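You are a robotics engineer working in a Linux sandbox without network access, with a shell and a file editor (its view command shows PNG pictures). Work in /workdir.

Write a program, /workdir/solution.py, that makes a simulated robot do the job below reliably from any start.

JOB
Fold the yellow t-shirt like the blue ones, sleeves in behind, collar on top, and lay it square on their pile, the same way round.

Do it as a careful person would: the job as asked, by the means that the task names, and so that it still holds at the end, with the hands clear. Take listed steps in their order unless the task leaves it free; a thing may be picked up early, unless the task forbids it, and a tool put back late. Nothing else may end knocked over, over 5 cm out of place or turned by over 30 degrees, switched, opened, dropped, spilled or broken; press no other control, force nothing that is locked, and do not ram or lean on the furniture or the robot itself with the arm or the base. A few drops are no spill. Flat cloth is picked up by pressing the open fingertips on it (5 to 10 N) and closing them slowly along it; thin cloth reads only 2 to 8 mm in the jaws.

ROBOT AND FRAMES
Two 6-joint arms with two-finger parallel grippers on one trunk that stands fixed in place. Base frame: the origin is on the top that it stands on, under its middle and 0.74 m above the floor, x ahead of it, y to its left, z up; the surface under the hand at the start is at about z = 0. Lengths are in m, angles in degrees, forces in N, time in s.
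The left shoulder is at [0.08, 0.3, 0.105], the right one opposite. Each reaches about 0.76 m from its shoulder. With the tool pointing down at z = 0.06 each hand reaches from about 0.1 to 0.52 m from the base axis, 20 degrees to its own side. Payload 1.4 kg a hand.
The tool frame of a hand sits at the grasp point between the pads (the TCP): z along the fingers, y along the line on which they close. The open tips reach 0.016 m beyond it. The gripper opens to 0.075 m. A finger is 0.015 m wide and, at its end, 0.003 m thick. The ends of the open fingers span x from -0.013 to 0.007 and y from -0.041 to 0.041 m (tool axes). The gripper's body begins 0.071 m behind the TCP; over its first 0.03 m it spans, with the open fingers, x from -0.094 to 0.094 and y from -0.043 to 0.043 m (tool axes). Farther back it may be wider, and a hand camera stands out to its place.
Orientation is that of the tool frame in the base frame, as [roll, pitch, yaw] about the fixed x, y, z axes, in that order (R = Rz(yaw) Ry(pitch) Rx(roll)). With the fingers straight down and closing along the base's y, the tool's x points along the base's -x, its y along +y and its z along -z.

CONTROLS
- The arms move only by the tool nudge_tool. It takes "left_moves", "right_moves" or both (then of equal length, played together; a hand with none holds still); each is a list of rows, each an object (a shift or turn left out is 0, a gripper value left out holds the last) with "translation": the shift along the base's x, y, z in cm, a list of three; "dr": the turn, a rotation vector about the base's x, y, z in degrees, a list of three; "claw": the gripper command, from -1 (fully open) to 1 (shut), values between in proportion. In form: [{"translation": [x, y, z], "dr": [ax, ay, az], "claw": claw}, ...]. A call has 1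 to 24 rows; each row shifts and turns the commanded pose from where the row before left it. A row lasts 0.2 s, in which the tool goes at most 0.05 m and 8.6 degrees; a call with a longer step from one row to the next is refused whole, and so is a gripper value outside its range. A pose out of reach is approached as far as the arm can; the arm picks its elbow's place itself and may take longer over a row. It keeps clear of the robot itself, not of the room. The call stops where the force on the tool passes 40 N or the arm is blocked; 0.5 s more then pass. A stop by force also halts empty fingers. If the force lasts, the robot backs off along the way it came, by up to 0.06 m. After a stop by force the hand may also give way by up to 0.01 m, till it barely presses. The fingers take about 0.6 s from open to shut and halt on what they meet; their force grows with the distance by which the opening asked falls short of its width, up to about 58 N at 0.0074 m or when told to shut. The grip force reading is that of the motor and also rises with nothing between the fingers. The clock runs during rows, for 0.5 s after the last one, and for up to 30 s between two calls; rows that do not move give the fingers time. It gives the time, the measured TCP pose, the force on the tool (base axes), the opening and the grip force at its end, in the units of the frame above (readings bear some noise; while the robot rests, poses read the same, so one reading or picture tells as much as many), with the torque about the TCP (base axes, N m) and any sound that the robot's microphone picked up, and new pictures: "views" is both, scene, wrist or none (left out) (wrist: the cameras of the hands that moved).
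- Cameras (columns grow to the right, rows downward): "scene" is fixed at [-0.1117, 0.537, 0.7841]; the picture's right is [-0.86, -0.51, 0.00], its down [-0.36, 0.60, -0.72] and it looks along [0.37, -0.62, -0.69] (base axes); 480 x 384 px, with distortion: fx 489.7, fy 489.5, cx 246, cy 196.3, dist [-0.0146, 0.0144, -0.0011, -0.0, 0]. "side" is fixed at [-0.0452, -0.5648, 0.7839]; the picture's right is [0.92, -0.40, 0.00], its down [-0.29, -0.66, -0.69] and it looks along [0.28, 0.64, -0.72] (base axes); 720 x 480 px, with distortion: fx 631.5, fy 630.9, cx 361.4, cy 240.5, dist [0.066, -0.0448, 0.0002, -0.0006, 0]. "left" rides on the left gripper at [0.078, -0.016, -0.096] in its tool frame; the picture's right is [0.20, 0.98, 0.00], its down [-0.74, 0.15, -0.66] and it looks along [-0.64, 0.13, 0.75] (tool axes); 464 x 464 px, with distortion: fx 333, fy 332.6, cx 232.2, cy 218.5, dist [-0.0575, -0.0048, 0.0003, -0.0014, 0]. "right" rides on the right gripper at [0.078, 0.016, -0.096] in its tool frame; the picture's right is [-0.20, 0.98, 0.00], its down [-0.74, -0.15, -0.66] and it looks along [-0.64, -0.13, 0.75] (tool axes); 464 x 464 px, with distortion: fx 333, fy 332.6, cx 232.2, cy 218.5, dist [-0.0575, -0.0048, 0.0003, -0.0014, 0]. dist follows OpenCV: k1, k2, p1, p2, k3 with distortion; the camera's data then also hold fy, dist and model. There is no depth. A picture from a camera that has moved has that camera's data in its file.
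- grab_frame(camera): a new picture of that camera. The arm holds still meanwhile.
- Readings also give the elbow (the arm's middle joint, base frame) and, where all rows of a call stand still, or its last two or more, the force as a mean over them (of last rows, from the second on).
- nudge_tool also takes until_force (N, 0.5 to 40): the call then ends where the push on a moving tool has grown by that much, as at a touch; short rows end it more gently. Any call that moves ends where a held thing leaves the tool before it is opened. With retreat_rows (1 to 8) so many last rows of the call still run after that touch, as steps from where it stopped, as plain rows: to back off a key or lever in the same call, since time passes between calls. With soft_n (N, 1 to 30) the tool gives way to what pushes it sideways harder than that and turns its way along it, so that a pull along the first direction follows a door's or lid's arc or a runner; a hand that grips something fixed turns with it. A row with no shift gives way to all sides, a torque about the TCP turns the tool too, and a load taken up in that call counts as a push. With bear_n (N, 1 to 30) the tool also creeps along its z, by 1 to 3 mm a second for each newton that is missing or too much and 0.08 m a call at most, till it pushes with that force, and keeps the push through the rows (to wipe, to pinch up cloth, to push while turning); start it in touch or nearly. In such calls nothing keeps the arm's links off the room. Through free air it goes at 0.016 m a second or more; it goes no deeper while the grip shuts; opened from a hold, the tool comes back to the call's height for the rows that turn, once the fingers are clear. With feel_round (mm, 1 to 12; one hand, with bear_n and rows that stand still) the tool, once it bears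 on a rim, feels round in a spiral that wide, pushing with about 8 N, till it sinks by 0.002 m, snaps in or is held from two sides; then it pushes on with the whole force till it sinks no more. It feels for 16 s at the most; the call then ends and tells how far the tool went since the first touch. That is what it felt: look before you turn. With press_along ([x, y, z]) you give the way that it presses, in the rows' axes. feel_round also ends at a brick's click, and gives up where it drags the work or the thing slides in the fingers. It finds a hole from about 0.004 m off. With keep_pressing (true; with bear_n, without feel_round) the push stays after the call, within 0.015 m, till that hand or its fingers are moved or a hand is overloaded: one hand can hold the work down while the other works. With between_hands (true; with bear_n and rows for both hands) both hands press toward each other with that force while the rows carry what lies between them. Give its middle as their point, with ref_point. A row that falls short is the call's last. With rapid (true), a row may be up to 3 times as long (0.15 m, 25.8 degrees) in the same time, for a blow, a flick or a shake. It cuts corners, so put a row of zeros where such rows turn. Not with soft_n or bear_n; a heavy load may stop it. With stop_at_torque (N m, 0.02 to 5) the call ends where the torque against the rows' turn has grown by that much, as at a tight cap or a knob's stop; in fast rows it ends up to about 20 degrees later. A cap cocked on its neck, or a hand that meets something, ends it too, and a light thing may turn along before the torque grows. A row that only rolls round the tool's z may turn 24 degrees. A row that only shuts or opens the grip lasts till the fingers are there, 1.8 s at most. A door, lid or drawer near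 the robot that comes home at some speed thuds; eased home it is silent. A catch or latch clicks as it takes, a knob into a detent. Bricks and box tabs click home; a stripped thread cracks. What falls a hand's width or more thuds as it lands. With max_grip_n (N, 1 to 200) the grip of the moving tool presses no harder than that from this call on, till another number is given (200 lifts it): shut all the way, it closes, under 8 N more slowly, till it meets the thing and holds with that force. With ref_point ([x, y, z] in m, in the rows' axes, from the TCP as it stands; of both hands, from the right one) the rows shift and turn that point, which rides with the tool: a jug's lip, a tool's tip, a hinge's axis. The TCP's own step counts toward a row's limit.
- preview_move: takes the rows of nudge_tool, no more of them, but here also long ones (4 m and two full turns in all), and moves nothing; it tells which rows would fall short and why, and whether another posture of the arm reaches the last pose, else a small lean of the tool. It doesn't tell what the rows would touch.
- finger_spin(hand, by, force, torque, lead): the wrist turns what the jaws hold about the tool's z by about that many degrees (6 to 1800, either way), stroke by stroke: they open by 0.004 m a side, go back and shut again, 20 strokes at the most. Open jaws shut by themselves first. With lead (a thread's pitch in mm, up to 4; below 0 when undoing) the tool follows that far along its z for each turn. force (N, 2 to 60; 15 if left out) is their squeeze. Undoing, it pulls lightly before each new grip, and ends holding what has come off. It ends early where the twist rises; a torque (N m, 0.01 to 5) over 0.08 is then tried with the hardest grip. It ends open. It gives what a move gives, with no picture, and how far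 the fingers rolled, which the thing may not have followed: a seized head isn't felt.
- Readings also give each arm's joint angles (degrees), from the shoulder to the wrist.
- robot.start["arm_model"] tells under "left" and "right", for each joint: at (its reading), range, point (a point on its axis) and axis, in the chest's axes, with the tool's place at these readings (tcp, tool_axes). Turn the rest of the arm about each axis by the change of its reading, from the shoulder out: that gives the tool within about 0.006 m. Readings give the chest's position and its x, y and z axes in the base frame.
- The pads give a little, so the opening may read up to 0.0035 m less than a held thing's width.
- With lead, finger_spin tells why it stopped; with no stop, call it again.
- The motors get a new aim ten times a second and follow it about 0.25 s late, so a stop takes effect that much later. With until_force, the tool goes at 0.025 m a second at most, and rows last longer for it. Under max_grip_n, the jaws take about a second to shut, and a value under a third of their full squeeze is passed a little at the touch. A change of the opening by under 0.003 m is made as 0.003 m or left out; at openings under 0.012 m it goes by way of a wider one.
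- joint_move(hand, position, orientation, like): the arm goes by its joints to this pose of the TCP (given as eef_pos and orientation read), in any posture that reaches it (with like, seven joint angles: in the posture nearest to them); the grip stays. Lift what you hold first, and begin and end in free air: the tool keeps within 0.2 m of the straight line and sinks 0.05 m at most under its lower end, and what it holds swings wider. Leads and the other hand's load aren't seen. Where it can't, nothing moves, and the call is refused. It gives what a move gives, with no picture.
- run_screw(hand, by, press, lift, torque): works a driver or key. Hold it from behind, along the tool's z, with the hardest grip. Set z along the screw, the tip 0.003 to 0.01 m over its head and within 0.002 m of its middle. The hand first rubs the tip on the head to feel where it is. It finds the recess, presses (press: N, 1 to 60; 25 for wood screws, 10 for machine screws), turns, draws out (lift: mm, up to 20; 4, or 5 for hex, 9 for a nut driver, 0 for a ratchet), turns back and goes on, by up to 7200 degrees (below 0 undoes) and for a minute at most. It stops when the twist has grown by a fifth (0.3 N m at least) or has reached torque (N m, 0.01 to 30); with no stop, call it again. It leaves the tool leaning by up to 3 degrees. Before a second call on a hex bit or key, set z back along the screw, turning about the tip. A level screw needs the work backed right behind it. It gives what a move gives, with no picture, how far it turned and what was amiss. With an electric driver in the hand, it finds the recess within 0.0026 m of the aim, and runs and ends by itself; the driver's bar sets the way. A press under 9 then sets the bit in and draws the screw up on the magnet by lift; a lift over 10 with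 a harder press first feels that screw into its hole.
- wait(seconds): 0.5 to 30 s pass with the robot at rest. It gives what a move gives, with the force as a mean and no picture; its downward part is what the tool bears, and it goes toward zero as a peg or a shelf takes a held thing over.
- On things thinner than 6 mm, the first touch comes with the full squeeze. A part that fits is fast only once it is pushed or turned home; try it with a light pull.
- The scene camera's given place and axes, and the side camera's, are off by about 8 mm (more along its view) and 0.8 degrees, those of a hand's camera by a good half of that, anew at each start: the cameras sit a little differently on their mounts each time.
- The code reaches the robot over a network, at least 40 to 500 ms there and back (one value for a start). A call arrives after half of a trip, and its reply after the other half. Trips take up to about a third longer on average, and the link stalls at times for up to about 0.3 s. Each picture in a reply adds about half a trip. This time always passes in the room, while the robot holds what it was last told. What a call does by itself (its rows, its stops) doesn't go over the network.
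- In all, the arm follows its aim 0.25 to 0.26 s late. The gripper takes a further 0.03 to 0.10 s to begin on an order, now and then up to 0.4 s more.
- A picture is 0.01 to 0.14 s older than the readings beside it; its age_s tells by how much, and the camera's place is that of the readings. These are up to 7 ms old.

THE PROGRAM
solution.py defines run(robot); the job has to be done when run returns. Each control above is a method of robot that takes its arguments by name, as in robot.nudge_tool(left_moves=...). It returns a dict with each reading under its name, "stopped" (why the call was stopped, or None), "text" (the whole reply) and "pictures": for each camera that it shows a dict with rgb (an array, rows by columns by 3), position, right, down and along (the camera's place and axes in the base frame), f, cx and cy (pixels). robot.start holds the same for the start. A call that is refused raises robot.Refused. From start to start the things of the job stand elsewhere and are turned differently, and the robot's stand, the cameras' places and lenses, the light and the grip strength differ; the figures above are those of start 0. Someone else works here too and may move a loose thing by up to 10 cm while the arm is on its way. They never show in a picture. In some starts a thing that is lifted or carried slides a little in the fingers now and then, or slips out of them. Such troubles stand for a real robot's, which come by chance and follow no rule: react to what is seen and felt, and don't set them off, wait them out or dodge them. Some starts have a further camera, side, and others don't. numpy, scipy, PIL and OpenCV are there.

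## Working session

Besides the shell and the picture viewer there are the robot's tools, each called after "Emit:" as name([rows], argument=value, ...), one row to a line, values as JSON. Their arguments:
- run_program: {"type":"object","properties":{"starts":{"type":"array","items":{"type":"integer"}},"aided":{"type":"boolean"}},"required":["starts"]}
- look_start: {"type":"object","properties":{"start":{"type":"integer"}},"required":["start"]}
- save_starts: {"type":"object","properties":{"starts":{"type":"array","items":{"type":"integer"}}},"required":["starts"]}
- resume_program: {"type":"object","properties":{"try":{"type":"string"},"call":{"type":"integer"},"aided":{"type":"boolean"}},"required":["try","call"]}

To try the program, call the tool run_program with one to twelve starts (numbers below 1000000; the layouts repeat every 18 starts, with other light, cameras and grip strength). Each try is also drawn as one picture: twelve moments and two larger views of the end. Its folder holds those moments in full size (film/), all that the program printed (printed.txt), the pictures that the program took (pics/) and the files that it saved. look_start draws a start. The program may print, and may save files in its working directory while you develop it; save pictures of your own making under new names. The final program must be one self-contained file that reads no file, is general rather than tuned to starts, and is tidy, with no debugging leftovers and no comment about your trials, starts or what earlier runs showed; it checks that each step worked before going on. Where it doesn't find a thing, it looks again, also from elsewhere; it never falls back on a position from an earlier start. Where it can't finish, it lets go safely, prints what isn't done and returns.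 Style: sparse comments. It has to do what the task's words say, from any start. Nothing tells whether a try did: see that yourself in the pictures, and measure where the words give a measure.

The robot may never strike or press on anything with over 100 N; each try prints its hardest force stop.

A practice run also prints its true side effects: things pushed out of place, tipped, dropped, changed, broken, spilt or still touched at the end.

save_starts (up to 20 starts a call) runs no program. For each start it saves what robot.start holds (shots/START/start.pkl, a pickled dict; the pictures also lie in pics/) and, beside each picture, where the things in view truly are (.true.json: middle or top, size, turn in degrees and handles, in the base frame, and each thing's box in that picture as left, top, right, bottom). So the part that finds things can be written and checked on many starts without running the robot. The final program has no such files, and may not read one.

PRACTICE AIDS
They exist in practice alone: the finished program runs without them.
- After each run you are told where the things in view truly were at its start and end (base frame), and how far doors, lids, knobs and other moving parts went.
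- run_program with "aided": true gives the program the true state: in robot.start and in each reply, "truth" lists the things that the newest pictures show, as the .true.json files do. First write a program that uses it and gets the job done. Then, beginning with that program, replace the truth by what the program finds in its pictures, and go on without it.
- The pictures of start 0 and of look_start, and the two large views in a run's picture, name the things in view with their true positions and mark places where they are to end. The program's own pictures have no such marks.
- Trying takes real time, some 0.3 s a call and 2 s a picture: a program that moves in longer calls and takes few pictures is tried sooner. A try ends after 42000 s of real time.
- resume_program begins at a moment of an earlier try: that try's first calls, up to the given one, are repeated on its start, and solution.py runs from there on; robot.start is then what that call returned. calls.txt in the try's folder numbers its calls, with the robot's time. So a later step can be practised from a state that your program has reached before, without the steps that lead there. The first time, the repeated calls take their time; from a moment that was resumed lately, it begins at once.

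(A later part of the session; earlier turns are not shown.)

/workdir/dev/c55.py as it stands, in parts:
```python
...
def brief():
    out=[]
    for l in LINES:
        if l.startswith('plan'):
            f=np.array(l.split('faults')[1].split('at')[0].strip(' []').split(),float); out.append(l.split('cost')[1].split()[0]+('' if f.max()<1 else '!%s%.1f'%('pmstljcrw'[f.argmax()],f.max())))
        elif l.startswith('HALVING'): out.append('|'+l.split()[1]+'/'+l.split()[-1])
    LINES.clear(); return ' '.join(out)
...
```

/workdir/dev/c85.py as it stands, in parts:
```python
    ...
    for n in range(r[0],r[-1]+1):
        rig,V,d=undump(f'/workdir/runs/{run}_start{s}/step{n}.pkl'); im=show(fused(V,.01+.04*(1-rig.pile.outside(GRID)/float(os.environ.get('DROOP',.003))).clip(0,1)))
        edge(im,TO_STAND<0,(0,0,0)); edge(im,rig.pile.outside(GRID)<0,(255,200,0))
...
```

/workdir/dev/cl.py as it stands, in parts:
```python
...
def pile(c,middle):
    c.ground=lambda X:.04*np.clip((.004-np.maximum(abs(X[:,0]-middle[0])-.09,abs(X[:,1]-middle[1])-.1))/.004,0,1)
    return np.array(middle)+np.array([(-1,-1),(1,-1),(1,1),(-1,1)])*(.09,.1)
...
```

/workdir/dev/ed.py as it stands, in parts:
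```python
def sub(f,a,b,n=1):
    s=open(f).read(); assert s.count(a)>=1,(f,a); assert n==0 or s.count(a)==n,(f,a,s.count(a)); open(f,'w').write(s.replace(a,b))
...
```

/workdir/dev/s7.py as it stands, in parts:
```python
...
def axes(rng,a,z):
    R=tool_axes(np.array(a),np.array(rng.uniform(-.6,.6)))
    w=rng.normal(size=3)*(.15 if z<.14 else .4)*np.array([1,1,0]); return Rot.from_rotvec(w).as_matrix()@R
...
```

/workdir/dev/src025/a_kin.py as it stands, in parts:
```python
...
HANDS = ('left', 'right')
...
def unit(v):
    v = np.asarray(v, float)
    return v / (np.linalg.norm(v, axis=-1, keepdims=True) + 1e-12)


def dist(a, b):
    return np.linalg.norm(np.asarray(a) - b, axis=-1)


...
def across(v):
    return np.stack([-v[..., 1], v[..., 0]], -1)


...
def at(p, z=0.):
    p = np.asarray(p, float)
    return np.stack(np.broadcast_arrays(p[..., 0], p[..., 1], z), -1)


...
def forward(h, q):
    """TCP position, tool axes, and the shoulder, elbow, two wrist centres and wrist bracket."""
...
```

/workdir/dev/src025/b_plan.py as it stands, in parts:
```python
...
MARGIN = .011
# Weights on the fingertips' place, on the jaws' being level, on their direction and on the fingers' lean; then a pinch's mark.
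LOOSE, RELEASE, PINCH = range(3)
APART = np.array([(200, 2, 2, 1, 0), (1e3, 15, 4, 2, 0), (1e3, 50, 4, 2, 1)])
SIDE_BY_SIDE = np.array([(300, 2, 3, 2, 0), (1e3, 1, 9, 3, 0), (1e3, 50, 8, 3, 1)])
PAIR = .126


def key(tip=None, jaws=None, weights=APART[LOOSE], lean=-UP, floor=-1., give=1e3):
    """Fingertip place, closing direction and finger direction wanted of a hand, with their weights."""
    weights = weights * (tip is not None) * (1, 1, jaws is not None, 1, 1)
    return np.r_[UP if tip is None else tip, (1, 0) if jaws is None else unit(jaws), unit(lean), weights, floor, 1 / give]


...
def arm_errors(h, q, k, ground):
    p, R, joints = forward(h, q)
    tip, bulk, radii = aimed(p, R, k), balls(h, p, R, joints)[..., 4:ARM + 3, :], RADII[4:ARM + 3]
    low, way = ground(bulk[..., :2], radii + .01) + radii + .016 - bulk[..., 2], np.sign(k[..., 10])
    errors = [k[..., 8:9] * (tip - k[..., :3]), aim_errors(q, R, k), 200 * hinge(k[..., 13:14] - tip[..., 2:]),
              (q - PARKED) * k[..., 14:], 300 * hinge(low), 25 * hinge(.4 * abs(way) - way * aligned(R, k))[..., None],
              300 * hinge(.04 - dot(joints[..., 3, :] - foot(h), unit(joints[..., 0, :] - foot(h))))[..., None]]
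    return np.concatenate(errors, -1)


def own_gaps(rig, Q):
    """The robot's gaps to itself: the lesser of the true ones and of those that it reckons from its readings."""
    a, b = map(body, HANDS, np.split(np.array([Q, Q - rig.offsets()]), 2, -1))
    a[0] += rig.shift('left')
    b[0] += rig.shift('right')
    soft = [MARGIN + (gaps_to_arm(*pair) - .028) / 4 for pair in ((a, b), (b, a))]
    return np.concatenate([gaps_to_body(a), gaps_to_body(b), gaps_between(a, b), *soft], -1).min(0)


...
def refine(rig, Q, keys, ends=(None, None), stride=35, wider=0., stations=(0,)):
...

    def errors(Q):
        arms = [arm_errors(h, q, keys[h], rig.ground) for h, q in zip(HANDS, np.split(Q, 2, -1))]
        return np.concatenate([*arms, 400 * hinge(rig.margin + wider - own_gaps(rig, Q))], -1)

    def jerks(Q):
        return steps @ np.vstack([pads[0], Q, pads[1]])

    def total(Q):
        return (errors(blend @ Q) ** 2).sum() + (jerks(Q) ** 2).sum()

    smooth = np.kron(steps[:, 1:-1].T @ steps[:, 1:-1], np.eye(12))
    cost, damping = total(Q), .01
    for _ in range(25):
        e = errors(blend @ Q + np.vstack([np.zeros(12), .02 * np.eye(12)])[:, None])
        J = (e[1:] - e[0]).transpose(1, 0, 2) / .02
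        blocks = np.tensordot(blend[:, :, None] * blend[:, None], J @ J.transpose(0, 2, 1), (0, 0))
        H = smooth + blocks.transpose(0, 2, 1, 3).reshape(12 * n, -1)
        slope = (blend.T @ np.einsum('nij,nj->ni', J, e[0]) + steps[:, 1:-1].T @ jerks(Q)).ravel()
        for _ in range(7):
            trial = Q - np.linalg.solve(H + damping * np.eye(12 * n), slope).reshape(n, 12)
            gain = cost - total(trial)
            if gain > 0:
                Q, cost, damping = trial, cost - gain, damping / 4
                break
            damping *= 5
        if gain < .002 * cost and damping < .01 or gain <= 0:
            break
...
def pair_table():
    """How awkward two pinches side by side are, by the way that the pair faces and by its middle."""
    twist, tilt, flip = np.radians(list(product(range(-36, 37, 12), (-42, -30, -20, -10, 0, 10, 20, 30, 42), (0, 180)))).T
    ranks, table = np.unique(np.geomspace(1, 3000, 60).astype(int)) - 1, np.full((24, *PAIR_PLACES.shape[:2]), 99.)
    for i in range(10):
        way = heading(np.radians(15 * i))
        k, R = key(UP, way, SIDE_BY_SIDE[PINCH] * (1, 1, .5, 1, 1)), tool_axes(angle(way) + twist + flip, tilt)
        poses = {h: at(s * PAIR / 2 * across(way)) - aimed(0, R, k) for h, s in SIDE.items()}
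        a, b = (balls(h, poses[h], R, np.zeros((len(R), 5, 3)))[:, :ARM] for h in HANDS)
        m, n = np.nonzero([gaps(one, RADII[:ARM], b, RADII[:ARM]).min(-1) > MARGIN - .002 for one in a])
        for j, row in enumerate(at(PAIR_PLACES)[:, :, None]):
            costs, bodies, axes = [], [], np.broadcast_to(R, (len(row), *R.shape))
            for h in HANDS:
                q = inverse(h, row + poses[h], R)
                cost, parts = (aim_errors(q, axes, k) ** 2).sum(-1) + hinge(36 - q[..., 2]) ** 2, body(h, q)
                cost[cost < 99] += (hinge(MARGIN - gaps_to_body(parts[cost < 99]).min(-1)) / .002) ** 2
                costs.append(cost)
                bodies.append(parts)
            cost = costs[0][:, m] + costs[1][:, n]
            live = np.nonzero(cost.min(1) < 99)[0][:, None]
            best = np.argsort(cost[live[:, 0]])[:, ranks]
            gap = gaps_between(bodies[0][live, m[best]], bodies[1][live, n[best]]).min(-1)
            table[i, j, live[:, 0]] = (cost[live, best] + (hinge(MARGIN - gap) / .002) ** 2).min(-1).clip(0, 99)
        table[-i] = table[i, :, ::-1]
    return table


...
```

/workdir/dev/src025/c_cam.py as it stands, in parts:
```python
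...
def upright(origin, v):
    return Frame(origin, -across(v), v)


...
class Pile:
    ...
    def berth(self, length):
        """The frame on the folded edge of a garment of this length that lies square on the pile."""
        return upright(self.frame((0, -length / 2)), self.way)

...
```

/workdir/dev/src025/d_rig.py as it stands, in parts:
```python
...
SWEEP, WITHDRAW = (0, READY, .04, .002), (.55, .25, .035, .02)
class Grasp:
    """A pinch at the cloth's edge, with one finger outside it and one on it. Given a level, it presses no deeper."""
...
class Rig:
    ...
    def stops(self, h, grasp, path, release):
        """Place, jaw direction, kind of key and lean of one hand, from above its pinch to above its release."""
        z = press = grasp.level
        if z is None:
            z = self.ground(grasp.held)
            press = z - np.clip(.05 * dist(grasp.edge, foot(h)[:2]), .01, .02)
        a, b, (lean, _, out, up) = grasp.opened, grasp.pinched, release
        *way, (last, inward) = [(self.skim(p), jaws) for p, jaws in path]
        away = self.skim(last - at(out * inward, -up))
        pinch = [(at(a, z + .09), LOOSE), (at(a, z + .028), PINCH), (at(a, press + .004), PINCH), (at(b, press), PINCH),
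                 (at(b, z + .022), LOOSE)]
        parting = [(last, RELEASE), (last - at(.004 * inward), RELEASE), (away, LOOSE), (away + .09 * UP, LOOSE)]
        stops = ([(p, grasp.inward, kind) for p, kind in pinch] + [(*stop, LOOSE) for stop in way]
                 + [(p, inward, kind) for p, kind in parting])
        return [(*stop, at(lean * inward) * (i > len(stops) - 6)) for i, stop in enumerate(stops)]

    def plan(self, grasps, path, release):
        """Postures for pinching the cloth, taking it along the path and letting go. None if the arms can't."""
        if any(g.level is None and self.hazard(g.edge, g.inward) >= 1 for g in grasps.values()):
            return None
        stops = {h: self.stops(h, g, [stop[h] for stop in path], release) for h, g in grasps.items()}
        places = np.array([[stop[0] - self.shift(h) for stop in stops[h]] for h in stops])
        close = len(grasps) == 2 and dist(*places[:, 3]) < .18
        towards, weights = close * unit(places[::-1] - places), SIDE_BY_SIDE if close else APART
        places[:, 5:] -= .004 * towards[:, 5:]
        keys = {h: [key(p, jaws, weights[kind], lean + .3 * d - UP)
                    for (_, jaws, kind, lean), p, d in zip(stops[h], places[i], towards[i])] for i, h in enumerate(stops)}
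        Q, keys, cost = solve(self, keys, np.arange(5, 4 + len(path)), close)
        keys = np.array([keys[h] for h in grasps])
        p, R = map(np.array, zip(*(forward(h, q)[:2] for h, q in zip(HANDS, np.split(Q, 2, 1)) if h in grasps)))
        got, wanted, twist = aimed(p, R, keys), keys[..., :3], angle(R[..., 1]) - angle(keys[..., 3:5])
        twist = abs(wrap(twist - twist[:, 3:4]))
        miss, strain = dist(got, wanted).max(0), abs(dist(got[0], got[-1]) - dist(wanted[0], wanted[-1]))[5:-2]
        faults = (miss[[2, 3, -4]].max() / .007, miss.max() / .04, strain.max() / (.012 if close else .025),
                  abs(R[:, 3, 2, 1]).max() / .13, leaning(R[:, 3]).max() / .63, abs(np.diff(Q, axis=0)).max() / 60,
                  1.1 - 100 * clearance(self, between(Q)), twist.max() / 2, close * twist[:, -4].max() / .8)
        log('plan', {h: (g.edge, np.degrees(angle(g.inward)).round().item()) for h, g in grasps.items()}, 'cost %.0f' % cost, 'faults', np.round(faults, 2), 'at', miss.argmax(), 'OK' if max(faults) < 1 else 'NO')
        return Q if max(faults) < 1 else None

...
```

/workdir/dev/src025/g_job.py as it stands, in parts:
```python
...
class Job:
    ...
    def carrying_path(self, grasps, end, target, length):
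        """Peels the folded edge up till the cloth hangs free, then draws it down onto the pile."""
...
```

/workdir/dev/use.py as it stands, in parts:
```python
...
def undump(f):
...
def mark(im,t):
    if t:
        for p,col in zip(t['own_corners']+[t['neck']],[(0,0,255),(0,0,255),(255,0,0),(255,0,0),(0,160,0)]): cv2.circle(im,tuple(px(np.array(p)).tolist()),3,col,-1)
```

```bash
cd /workdir && sed -n 1,163p src/a_kin.py && cat dev/c84.py dev/use.py dev/ed.py | cut -c1-260
```

```text
"""Spreads the yellow t-shirt, folds it and lays it on the pile of blue ones."""
from functools import lru_cache
from itertools import combinations, product

import cv2
import numpy as np
from scipy import ndimage
from scipy.optimize import least_squares, minimize
from scipy.spatial.transform import Rotation as Rot

HANDS = ('left', 'right')
SIDE = {'left': 1, 'right': -1}
UP = np.array([0, 0, 1.])


class Unfinished(Exception):
    pass


def unit(v):
    v = np.asarray(v, float)
    return v / (np.linalg.norm(v, axis=-1, keepdims=True) + 1e-12)


def dist(a, b):
    return np.linalg.norm(np.asarray(a) - b, axis=-1)


def dot(a, b):
    return (a * b).sum(-1)


def heading(a):
    return np.stack([np.cos(a), np.sin(a)], -1)


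def angle(v):
    return np.arctan2(v[..., 1], v[..., 0])


def across(v):
    return np.stack([-v[..., 1], v[..., 0]], -1)


def rotated(p, a):
    c, s = np.cos(a), np.sin(a)
    return np.stack([c * p[..., 0] - s * p[..., 1], s * p[..., 0] + c * p[..., 1]], -1)


def wrap(a, period=2 * np.pi):
    return (a + period / 2) % period - period / 2


def at(p, z=0.):
    p = np.asarray(p, float)
    return np.stack(np.broadcast_arrays(p[..., 0], p[..., 1], z), -1)


# Arm geometry. Joint angles are in degrees, without the fixed third reading.

LOW = np.array([-148, -88, 24, -88, 2, -118.])
HIGH = np.array([173, 118, 175, 88, 178, 118.])
UPPER_ARM, FOREARM, CRANK, WRIST = .264, .245, .06, .074
HAND = np.array([.044, 0, .1663])
TIP = np.array([-.003, 0, .016])
HAND_BALLS = np.array(
    [(x, s * y, z, r) for x, y, z, r in ((-.006, .028, .001, .012), (-.005, .037, -.031, .013), (-.005, .049, -.062, .013),
                                         (-.043, .034, -.062, .016), (-.08, .049, -.061, .014)) for s in (1, -1)]
    + [(-.078, 0, -.072, .024), (-.01, 0, -.07, .018), (-.043, 0, -.105, .029), (-.043, 0, -.145, .032),
       (.005, -.003, -.117, .012), (.045, -.01, -.115, .012), (.084, -.019, -.11, .014)])
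ARM = len(HAND_BALLS)
RADII = np.r_[HAND_BALLS[:, 3], .029, .037, .053, .046, .046, .06, .046, .046, .046, .053, .055, .051]
ROOMY = RADII + np.r_[np.zeros(ARM - 1), .003, .011, np.zeros(11)]
BASE = np.array([.05, .122, .064])
POLE = np.array([(-.004, 0, .027, .063), (-.005, 0, .082, .042)]
                + [(-.022 * i, 0, .1 + .05 * i, min(.024 + .004 * i, .039)) for i in range(1, 10)])


def foot(h):
    return np.array([.06, .3 * SIDE[h], .105])


def forward(h, q):
    """TCP position, tool axes, and the shoulder, elbow, two wrist centres and wrist bracket."""
    s = SIDE[h]
    q = np.radians(q)[..., None]
    out = at(heading(-s * q[..., 0, 0]))
    left = np.cross(UP, out)

    def link(a):
        return np.sin(a) * out + np.cos(a) * UP

    shoulder = foot(h) + .02 * out
    elbow = shoulder + UPPER_ARM * link(q[..., 1, :])
    a = q[..., 1, :] + q[..., 2, :]
    wrist = elbow + FOREARM * link(a) + CRANK * link(a - np.pi / 2)
    a = a + q[..., 3, :]
    palm = wrist + WRIST * link(a)
    b, c = s * (q[..., 4, :] - np.pi / 2), -s * q[..., 5, :]
    z, x = np.cos(b) * link(a) + np.sin(b) * left, link(a + np.pi / 2)
    x = np.cos(c) * x + np.sin(c) * np.cross(z, x)
    R = np.stack([x, np.cross(z, x), z], -1)
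    bracket = palm + .02 * link(a) + .078 * link(a - np.pi / 2)
    return palm + R @ HAND, R, np.stack([shoulder, elbow, wrist, palm, bracket], -2)


def inverse(h, p, R):
    """Joint angles for a TCP pose; out of reach, the elbow comes out straight."""
    s, z = SIDE[h], R[..., 2]
    w = p - R @ HAND - foot(h)
    out = at(heading(angle(w)))
    b = np.arcsin(np.clip(dot(z, np.cross(UP, out)), -1, 1))
    a = (np.arctan2(dot(z, out), z[..., 2]) + 1.2) % (2 * np.pi) - 1.2
    r, t = dot(w, out) - .02 - WRIST * np.sin(a), w[..., 2] - WRIST * np.cos(a)
    fore = np.hypot(FOREARM, CRANK)
    k = np.arccos(np.clip((r * r + t * t - UPPER_ARM ** 2 - fore ** 2) / (2 * UPPER_ARM * fore), -1, 1))
    q1 = np.arctan2(r, t) - np.arctan2(fore * np.sin(k), UPPER_ARM + fore * np.cos(k))
    q2 = k + np.arctan2(CRANK, FOREARM)
    x = np.cos(a)[..., None] * out - np.sin(a)[..., None] * UP
    c = np.arctan2(dot(R[..., 0], np.cross(z, x)), dot(R[..., 0], x))
    return np.degrees(np.stack([-s * angle(w), q1, q2, a - q1 - q2, s * b + np.pi / 2, -s * c], -1))


def slack(q):
    return np.minimum(q - LOW, HIGH - q)


def balls(h, p, R, joints):
    """Middles of the balls that stand for a hand and its arm."""
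    shoulder, elbow, wrist, palm, bracket = np.moveaxis(joints, -2, 0)
    arm = [bracket, palm, wrist] + [wrist + (elbow - wrist) * t for t in (.25, .5, .75)]
    arm += [elbow + (shoulder - elbow) * t for t in (0, .28, .56, .82, 1)] + [shoulder - .06 * UP]
    hand = p[..., None, :] + (HAND_BALLS[:, :3] * (1, SIDE[h], 1)) @ np.swapaxes(R, -1, -2)
    return np.concatenate([hand, np.stack(arm, -2)], -2)


def body(h, q):
    return balls(h, *forward(h, q))


def gaps(a, radii_a, b, radii_b):
    """For each ball of the first set, its gap to the second set."""
    squares = dot(a, a)[..., :, None] + dot(b, b)[..., None, :] - 2 * a @ np.swapaxes(b, -1, -2)
    return (np.sqrt(abs(squares)) - radii_b).min(-1) - radii_a


def gaps_between(a, b):
    return gaps(a, ROOMY, b, ROOMY)


def gaps_to_arm(a, b):
    return gaps(a[..., ARM:, :], ROOMY[ARM:], b, ROOMY)


def gap_to_bases(p):
    d = np.stack([abs(p[..., 0] - .06), abs(abs(p[..., 1]) - .3), p[..., 2]], -1) - BASE
    return dist(np.maximum(d, 0), 0) + np.minimum(d.max(-1), 0)


def gaps_to_body(a):
    hand, radii = a[..., :ARM + 1, :], RADII[:ARM + 1]
    return np.concatenate([gaps(a[..., :ARM + 6, :], RADII[:ARM + 6], POLE[:, :3], POLE[:, 3]),
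                           gaps(hand, radii, a[..., ARM + 7:, :], RADII[ARM + 7:]), gap_to_bases(hand) - radii], -1)
"""Plan-only test of the whole folding from the best sites (perturbed)."""
__name__='x'; exec(open('/workdir/dev/c55.py').read())
def poly(F,sides): return [F((np.clip(p[0],-FOLD if -1 in sides else -1,FOLD if 1 in sides else 1),p[1])) for p in OUTLINE]
for L in map(int,sys.argv[1:]):
    t=time.time(); job=job_of(L); rig,room=job.rig,job.room; out=['L%d min %.0f n<+20 %d n<+40 %d %.0fs'%(L,room.costs.min(),(room.costs<room.costs.min()+20).sum(),(room.costs<room.costs.min()+40).sum(),time.time()-t)]; LINES.clear()
    im=np.full((*GRID.shape[:2],3),40,np.uint8); im[rig.table]=(70,95,130); im[TO_STAND<0]=0; im[rig.clutter]=(0,120,0); im[rig.pile.outside(GRID)<0]=(160,110,70); im=show(im[...,::-1]); P=rig.pile
    cv2.arrowedLine(im,tuple(px(P.middle).tolist()),tuple(px(P.middle+.08*P.way).tolist()),(255,255,255),3)
    rng=np.random.default_rng(L); F0=room.sites[room.costs.argmin()]
    for n in range(int(os.environ.get('N',3))):
        t=time.time(); F=centred(F0(CENTRE)+rng.normal(size=2)*.025*(n>0),rotated(F0.v,rng.normal()*.2*(n>0)))
        def draw(F,sides,col):
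            job.shape=fakeshape(rig,poly(F,sides))
            if n==0: cv2.polylines(im,[px(np.array(poly(F,sides)))],True,col,2)
        draw(F,(),(0,220,255)); lie=L_(); lie.frame=F; lie.size=np.ones(2); c=np.min(room.folding_costs(F)); s=job.first_side(lie); o='%.0f '%c
        if s:
            draw(F,(s,),(0,220,255))
            for tries in range(3):
                tips=job.side_tips(F,lie.size,-s); plan=job.feasible(job.side_options(F,-s,tips,True),SWEEP); G=job.slide(F,-s,room.next_cost(F,-s)-25*tries if plan else 250)
                if not G: break
                o+='slide%.0f '%(100*dist(G(CENTRE),F(CENTRE))); F=G; draw(F,(s,),(0,255,0))
            o+='side2 ' if plan else 'NO SIDE2 '
            if plan:
                for tries in range(3):
                    job.shape=fakeshape(rig,poly(F,(1,-1))); how,plan=job.halving_plan(F,STRIP,job.shape.grasp_pair); G=job.slide(F,0,room.halving_cost(how)-25*tries if plan else 250)
                    if not G: break
                    o+='slide%.0f '%(100*dist(G(CENTRE),F(CENTRE))); F=G; draw(F,(1,-1),(255,255,255))
                o+='half %.2f/%.0f'%(how.shift,room.halving_cost(how)) if plan else 'NO HALF'
                if plan and n==0: cv2.polylines(im,[px(np.array([how.packet(p) for p in ((-.08,0),(.08,0),(.08,.19),(-.08,.19))]))],True,(0,0,255),2)
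        else: o+='NO FIRST'
        out.append(o+' (%d!)'%brief().count('!'))
    print(' | '.join(out),flush=True)
    im=im[20:400,60:560].copy(); cv2.putText(im,str(L),(5,40),0,1.4,(255,255,255),2); cv2.imwrite('/tmp/site%d.png'%L,cv2.resize(im,(300,228),interpolation=cv2.INTER_AREA))
import glob,sys,pickle,json,time,os
for f in sorted(glob.glob('/workdir/src/[a-y]*.py')): exec(compile(open(f).read(),f,'exec'))
sys.path.insert(0,'/workdir/dev')
from mont import mont
np.set_printoptions(suppress=True,linewidth=190,precision=3)
def show(im): return np.ascontiguousarray(im[::-1,::-1,::-1])
def px(p): return (np.array(GRID.shape[1::-1])-1-cells(p)[...,::-1]).round().astype(np.int32)
def edge(im,mask,col):
    cv2.drawContours(im,cv2.findContours(np.ascontiguousarray(mask[::-1,::-1]).astype(np.uint8),cv2.RETR_LIST,cv2.CHAIN_APPROX_NONE)[0],-1,col,1)
def truth(s):
    T={}
    for c in ('side','scene','left','right'):
        try:
            for t in json.load(open(f'/workdir/shots/{s}/pics/000_{c}.true.json'))['things']: T[(t['name'],tuple(t['centre']))]=t
        except Exception: pass
    return list(T.values())
def true_pile(s): return max([t for t in truth(s) if 'blue' in t['name']],key=lambda t:t['centre'][2])
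def undump(f):
    d=pickle.load(open(f,'rb')); V=[]
    for x in d['views']:
        v=View.__new__(View); v.__dict__.update(x); v.rgb=cv2.imdecode(x['rgb'],1); v.open=np.unpackbits(x['open'])[:v.rgb[...,0].size].reshape(v.rgb.shape[:2]); V.append(v)
        if v.name in HANDS: v.backlash=backlash(v.name,v.joints)
    rig=Rig.__new__(Rig); rig.errors=d['errors']; rig.table=np.unpackbits(d['table'])[:GRID[...,0].size].reshape(GRID.shape[:2])>0
    rig.pile=Pile.__new__(Pile); rig.pile.middle,rig.pile.way=d['pile'][:2]; rig.pile.frame=upright(*d['pile'][:2])
    rig.clutter=np.unpackbits(d['clutter'])[:rig.table.size].reshape(rig.table.shape)>0 if 'clutter' in d else rig.table&False
    return rig,V,d
def fused(V,z):
    o=[v.overhead(z) for v in V]; w=[(cv2.distanceTransform(m.astype(np.uint8),2,3).clip(0,8)*(-unit(at(GRID)-v.eye)[...,2])**12)[...,None]**2 for (a,m),v in zip(o,V)]
    g=[110/np.median(a[m][:,1]) for a,m in o]
    return np.clip(sum(a*k*x for (a,m),k,x in zip(o,w,g))/(sum(w)+1e-12),0,255).astype(np.uint8)
def crop(im,c,r=.29):
    x,y=px(np.array(c)); n=int(r/CELL); im=np.pad(im,((n,n),(n,n),(0,0))); return np.ascontiguousarray(im[y:y+2*n,x:x+2*n])
def mark(im,t):
    if t:
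        for p,col in zip(t['own_corners']+[t['neck']],[(0,0,255),(0,0,255),(255,0,0),(255,0,0),(0,160,0)]): cv2.circle(im,tuple(px(np.array(p)).tolist()),3,col,-1)
def sub(f,a,b,n=1):
    s=open(f).read(); assert s.count(a)>=1,(f,a); assert n==0 or s.count(a)==n,(f,a,s.count(a)); open(f,'w').write(s.replace(a,b))
def between(f,a,b,new):
    s=open(f).read(); i=s.index(a); j=s.index(b,i) if b else len(s); open(f,'w').write(s[:i]+new+s[j:])
A,B,C,D,E,R,G=['/workdir/src/%s.py'%n for n in 'a_kin b_plan c_cam d_rig e_shirt f_room g_job'.split()]
```

```bash
cd /workdir && cat dev/c55.py | cut -c1-250 | head -40; python3 - <<'E'
exec(open('dev/ed.py').read())
sub(B,'''# Weights on the fingertips' place, on the jaws' being level, on their direction and on the fingers' lean; then a pinch's mark.
LOOSE, RELEASE, PINCH = range(3)
APART = np.array([(200, 2, 2, 1, 0), (1e3, 15, 4, 2, 0), (1e3, 50, 4, 2, 1)])
SIDE_BY_SIDE = np.array([(300, 2, 3, 2, 0), (1e3, 1, 9, 3, 0), (1e3, 50, 8, 3, 1)])
''','''# Weights on the fingertips' place, on the jaws' being level, on their direction and on the fingers' lean;
# then the mark of a pinch, and the weight on not wringing the cloth that is held.
LOOSE, HOLD, RELEASE, PINCH = range(4)
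APART = np.array([(200, 2, 2, 1, 0, 0), (200, 2, 2, 1, 0, 0), (1e3, 15, 4, 2, 0, 0), (1e3, 50, 4, 2, 1, 0)])
SIDE_BY_SIDE = np.array([(300, 2, 3, 2, 0, 0), (300, 1, 1, 1.5, 0, 8), (1e3, 1, 3, 3, 0, 8), (1e3, 50, 20, 3, 1, 0)])
''')
sub(B,"(1, 1, jaws is not None, 1, 1)","(1, 1, jaws is not None, 1, 1, 1)")
sub(B,"k[..., 13:14] - tip","k[..., 14:15] - tip")
sub(B,"k[..., 14:], 300","k[..., 15:], 300")
sub(B,"SIDE_BY_SIDE[PINCH] * (1, 1, .5, 1, 1)","SIDE_BY_SIDE[PINCH] * (1, 1, .2, 1, 1, 1)")
sub(B,'''def own_gaps(''','''def hems(Q, keys):
    """The direction of the held edge of the cloth in each hand's own axes."""
    return np.concatenate([(at(across(keys[h][:Q.shape[-2], None, 3:5])) @ forward(h, q)[1])[..., 0, :]
                           for h, q in zip(HANDS, np.split(Q, 2, -1))], -1)


def own_gaps(''')
sub(B,'''    def errors(Q):
        arms''','''    weights = np.maximum(*(k[:n] for k in keys.values()))
    wring = weights[:, 13:14] * (np.eye(n) - weights[:, 12] / max(weights[:, 12].sum(), 1))

    def errors(Q):
        arms''')
sub(B,"        return (errors(blend @ Q) ** 2).sum() + (jerks(Q) ** 2).sum()","        return sum((e ** 2).sum() for e in (errors(blend @ Q), jerks(Q), wring @ hems(Q, keys)))")
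sub(B,'''        e = errors(blend @ Q + np.vstack([np.zeros(12), .02 * np.eye(12)])[:, None])
        J = (e[1:] - e[0]).transpose(1, 0, 2) / .02
''','''        e, w = errors(blend @ Q + nudges), hems(Q + nudges, keys)
        J, K = ((f[1:] - f[0]).transpose(1, 0, 2) / .02 for f in (e, w))
''')
sub(B,'''        H = smooth + blocks.transpose(0, 2, 1, 3).reshape(12 * n, -1)
        slope = (blend.T @ np.einsum('nij,nj->ni', J, e[0]) + steps[:, 1:-1].T @ jerks(Q)).ravel()
''','''        H = smooth + blocks.transpose(0, 2, 1, 3).reshape(12 * n, -1) + coupling * (np.vstack(K) @ np.vstack(K).T)
        slope = (blend.T @ np.einsum('nij,nj->ni', J, e[0]) + np.einsum('nij,nj->ni', K, wring.T @ wring @ w[0])
                 + steps[:, 1:-1].T @ jerks(Q)).ravel()
''')
sub(B,'''    cost, damping = total(Q), .01
''','''    coupling, nudges = np.kron(wring.T @ wring, np.ones((12, 12))), np.vstack([np.zeros(12), .02 * np.eye(12)])[:, None]
    cost, damping = total(Q), .01
''')
sub(D,"[(*stop, LOOSE) for stop in way]","[(*stop, HOLD) for stop in way]")
sub(D,"        keys = np.array([keys[h] for h in grasps])\n","        edges = hems(Q, keys).reshape(-1, 2, 3)\n        self.wrung = dist(edges[4:-3], edges[3])\n        keys = np.array([keys[h] for h in grasps])\n")
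E
grep -n "def halved" -A2 src/b_plan.py
```

```text
"""Plan-only test of the best sites of layouts."""
exec(open('/workdir/dev/use.py').read())
LINES=[]
log=lambda *a:LINES.append(' '.join(map(str,a)))
VARIANT=dict(collar=bool(int(os.environ.get('COLLAR',0)))); MOST_MOVES=1e9
def rig_of(L):
    f=glob.glob(f'/workdir/runs/01[23]_start{L}/*.pkl'); rig,V,d=undump(f[0]); rig.clutter=morph(clutter(V),cv2.MORPH_DILATE,.03)
    p=true_pile(L); P=rig.pile; P.middle=np.array(p['centre'][:2]); P.way=heading(np.radians(p['yaw']+90)); P.frame=upright(P.middle,P.way)
    rig.commanded=np.array([0,-12,76,80,90,75.]*2); rig.margin=MARGIN
    rig.handle=lambda hands,Q,*a,**k:(setattr(rig,'Q',Q),tuple(hands))[1]
    return rig
def fakeshape(rig,poly):
    s=Shape.__new__(Shape); s.mask=fill(np.array(poly)); s.points=GRID[s.mask]; s.area=len(s.points)*CELL**2; s.rim=rim(s.mask); s.deeper=0; s.printed=False; s.depth=depth_in(s.mask)
    soft=blur(s.mask,10); s.inward=unit(lookup(np.stack(np.gradient(soft),-1),s.rim)); s.risk=.1*rig.hazard(s.rim,s.inward)
    return s
def job_of(L):
    job=Job.__new__(Job); job.rig=rig_of(L); job.moves=job.misses=job.lays=job.repeats=0; job.lead=.6; job.shunned=[]; job.released=[]; job.room=Room(job.rig); return job
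def brief():
    out=[]
    for l in LINES:
        if l.startswith('plan'):
            f=np.array(l.split('faults')[1].split('at')[0].strip(' []').split(),float); out.append(l.split('cost')[1].split()[0]+('' if f.max()<1 else '!%s%.1f'%('pmstljcrw'[f.argmax()],f.max())))
        elif l.startswith('HALVING'): out.append('|'+l.split()[1]+'/'+l.split()[-1])
    LINES.clear(); return ' '.join(out)
class L_: pass
if __name__=='__main__':
  ims=[]
  for L in map(int,sys.argv[1:]):
    t=time.time(); job=job_of(L); rig,room=job.rig,job.room; print('L',L,[l for l in LINES if 'LANDING' in l][-1][8:].replace('np.float64',''),'%.0fs'%(time.time()-t)); LINES.clear()
    im=np.full((*GRID.shape[:2],3),40,np.uint8); im[rig.table]=(70,95,130); im[TO_STAND<0]=0; im[rig.clutter]=(0,120,0); im[rig.pile.outside(GRID)<0]=(160,110,70); im=show(im[...,::-1]); P=rig.pile
    cv2.arrowedLine(im,tuple(px(P.middle).tolist()),tuple(px(P.middle+.08*P.way).tolist()),(255,255,255),3)
    c=room.costs.copy(); rng=np.random.default_rng(L)
    for k in range(int(os.environ.get("K",2))):
        i=c.argmin(); F0=room.sites[i]; cv2.polylines(im,[px(np.array([F0(p) for p in OUTLINE]))],True,[(0,220,255),(255,255,255)][k],3-2*k)
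        for n in range(int(os.environ.get("N",1)) if k==0 else 1):
            v=rotated(F0.v,rng.normal()*.12*(n>0)); F=upright(F0(CENTRE)+rng.normal(size=2)*.015*(n>0)-CENTRE[1]*v,v)
            lie=L_(); lie.frame=F; lie.size=np.ones(2); job.shape=fakeshape(rig,[F(p) for p in OUTLINE]); t=time.time(); ok=job.can_finish(lie)
            print('  ',k,F(CENTRE),'%4.0f'%np.degrees(angle(F.v)),'%.0f/%.0f'%(c[i],room.folding_cost(F)),'ok' if ok else 'FAIL',brief(),'%.0fs'%(time.time()-t),flush=True)
        c[dist(room.sites.origin,F0.origin)+.2*dist(room.sites.v,F0.v)<.2]=999
    print('   offsets',rig.offsets().round(1))
183:def halved(rows, fine):
184-    return np.insert(rows, fine, (rows[fine - 1] + rows[fine]) / 2, 0)
185-
```

```bash
cd /workdir && cat > dev/c91.py <<'E'
"""replans the real carries"""
__name__='x'; exec(open('/workdir/dev/c55.py').read())
if os.environ.get('W'): exec(os.environ['W'])
def describe(rig,Q,G):
    o=''
    for i,h in enumerate(HANDS):
        R=forward(h,Q[3,6*i:6*i+6])[1]; y=R[:,1]; v=at(G[h].inward); y=y*np.sign(y@v); out=unit(at(G[h].edge-G[HANDS[1-i]].edge))
        w=np.degrees(2*np.arcsin(rig.wrung[:,i]/2))
        o+=' [tw %3.0f lean %3.0f | max %2.0f land %2.0f]'%(np.degrees(np.arctan2(y@out,y@v)),np.degrees(np.arcsin(R[:,2]@out)),w.max(),w[-11:].mean())
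    return o
def replay(a):
    s,n=map(int,a.split('.')); d=glob.glob(f'/workdir/runs/02[345]_start{s}/')[0]; rig,V,D=undump(d+f'step{n}.pkl'); rig.commanded=D['commanded']; rig.margin=MARGIN
    job=Job.__new__(Job); job.rig=rig; G={h:Grasp(*g) for h,g in D['grasps'].items()}; packet=upright((G['left'].edge+G['right'].edge)/2,G['left'].inward)
    t=time.time(); path=job.carrying_path(G,packet,rig.pile.berth(.185),.189); keep=[]; global solve; s0=solve
    solve=lambda *a,**k:(keep.append(s0(*a,**k)),keep[-1])[1]; rig.plan(G,path,WITHDRAW); solve=s0
    print(a,brief(),describe(rig,keep[0][0],G),'%.0fs'%(time.time()-t),flush=True)
if os.environ.get('LIB') is None:
    for a in sys.argv[1:]: replay(a)
E
export OMP_NUM_THREADS=1 OPENBLAS_NUM_THREADS=1
(timeout 280 python3 dev/c91.py 360.15 361.14 362.12 364.20 366.16 367.10 370.10 > /tmp/a.txt 2>&1 &  timeout 280 python3 dev/c91.py 370.25 371.13 374.13 329.14 335.20 345.18 357.11 359.16 > /tmp/b.txt 2>&1; wait); cat /tmp/a.txt /tmp/b.txt
```

```text
360.15 1052!c1.2  [tw  19 lean   5 | max 18 land  6] [tw -16 lean  -3 | max 30 land 20] 11s
361.14 1576!w1.2  [tw  -0 lean -24 | max 47 land 41] [tw  44 lean -19 | max 10 land  3] 5s
362.12 599  [tw  -6 lean -24 | max 18 land  3] [tw   9 lean -18 | max 45 land 38] 11s
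364.20 451!w1.1  [tw  -4 lean  -6 | max 31 land 21] [tw   9 lean -32 | max  4 land  1] 3s
366.16 1299  [tw -34 lean  -1 | max 32 land 17] [tw  -3 lean -28 | max 49 land 35] 9s
367.10 952  [tw  -2 lean -27 | max 30 land 19] [tw  36 lean -16 | max 15 land 12] 3s
370.10 400  [tw  -6 lean -24 | max 24 land  1] [tw  12 lean -18 | max 19 land 16] 3s
370.25 441  [tw   8 lean  -7 | max 27 land 26] [tw  -4 lean -24 | max 16 land 11] 14s
371.13 335  [tw   1 lean -21 | max 27 land 19] [tw   3 lean -22 | max  6 land  4] 2s
374.13 306  [tw   8 lean -14 | max 14 land  7] [tw  -2 lean -29 | max 17 land 14] 2s
329.14 196  [tw   2 lean -29 | max  5 land  2] [tw  -2 lean  -4 | max  5 land  2] 3s
335.20 413  [tw  15 lean  -4 | max 15 land  6] [tw -13 lean   4 | max 17 land  9] 11s
345.18 129  [tw   0 lean -25 | max  7 land  3] [tw  -1 lean -19 | max  6 land  1] 2s
357.11 241  [tw   5 lean  -3 | max  6 land  3] [tw  -2 lean -29 | max  8 land  5] 13s
359.16 356  [tw   2 lean  -5 | max 24 land 21] [tw  -3 lean -28 | max  7 land  2] 11s
```

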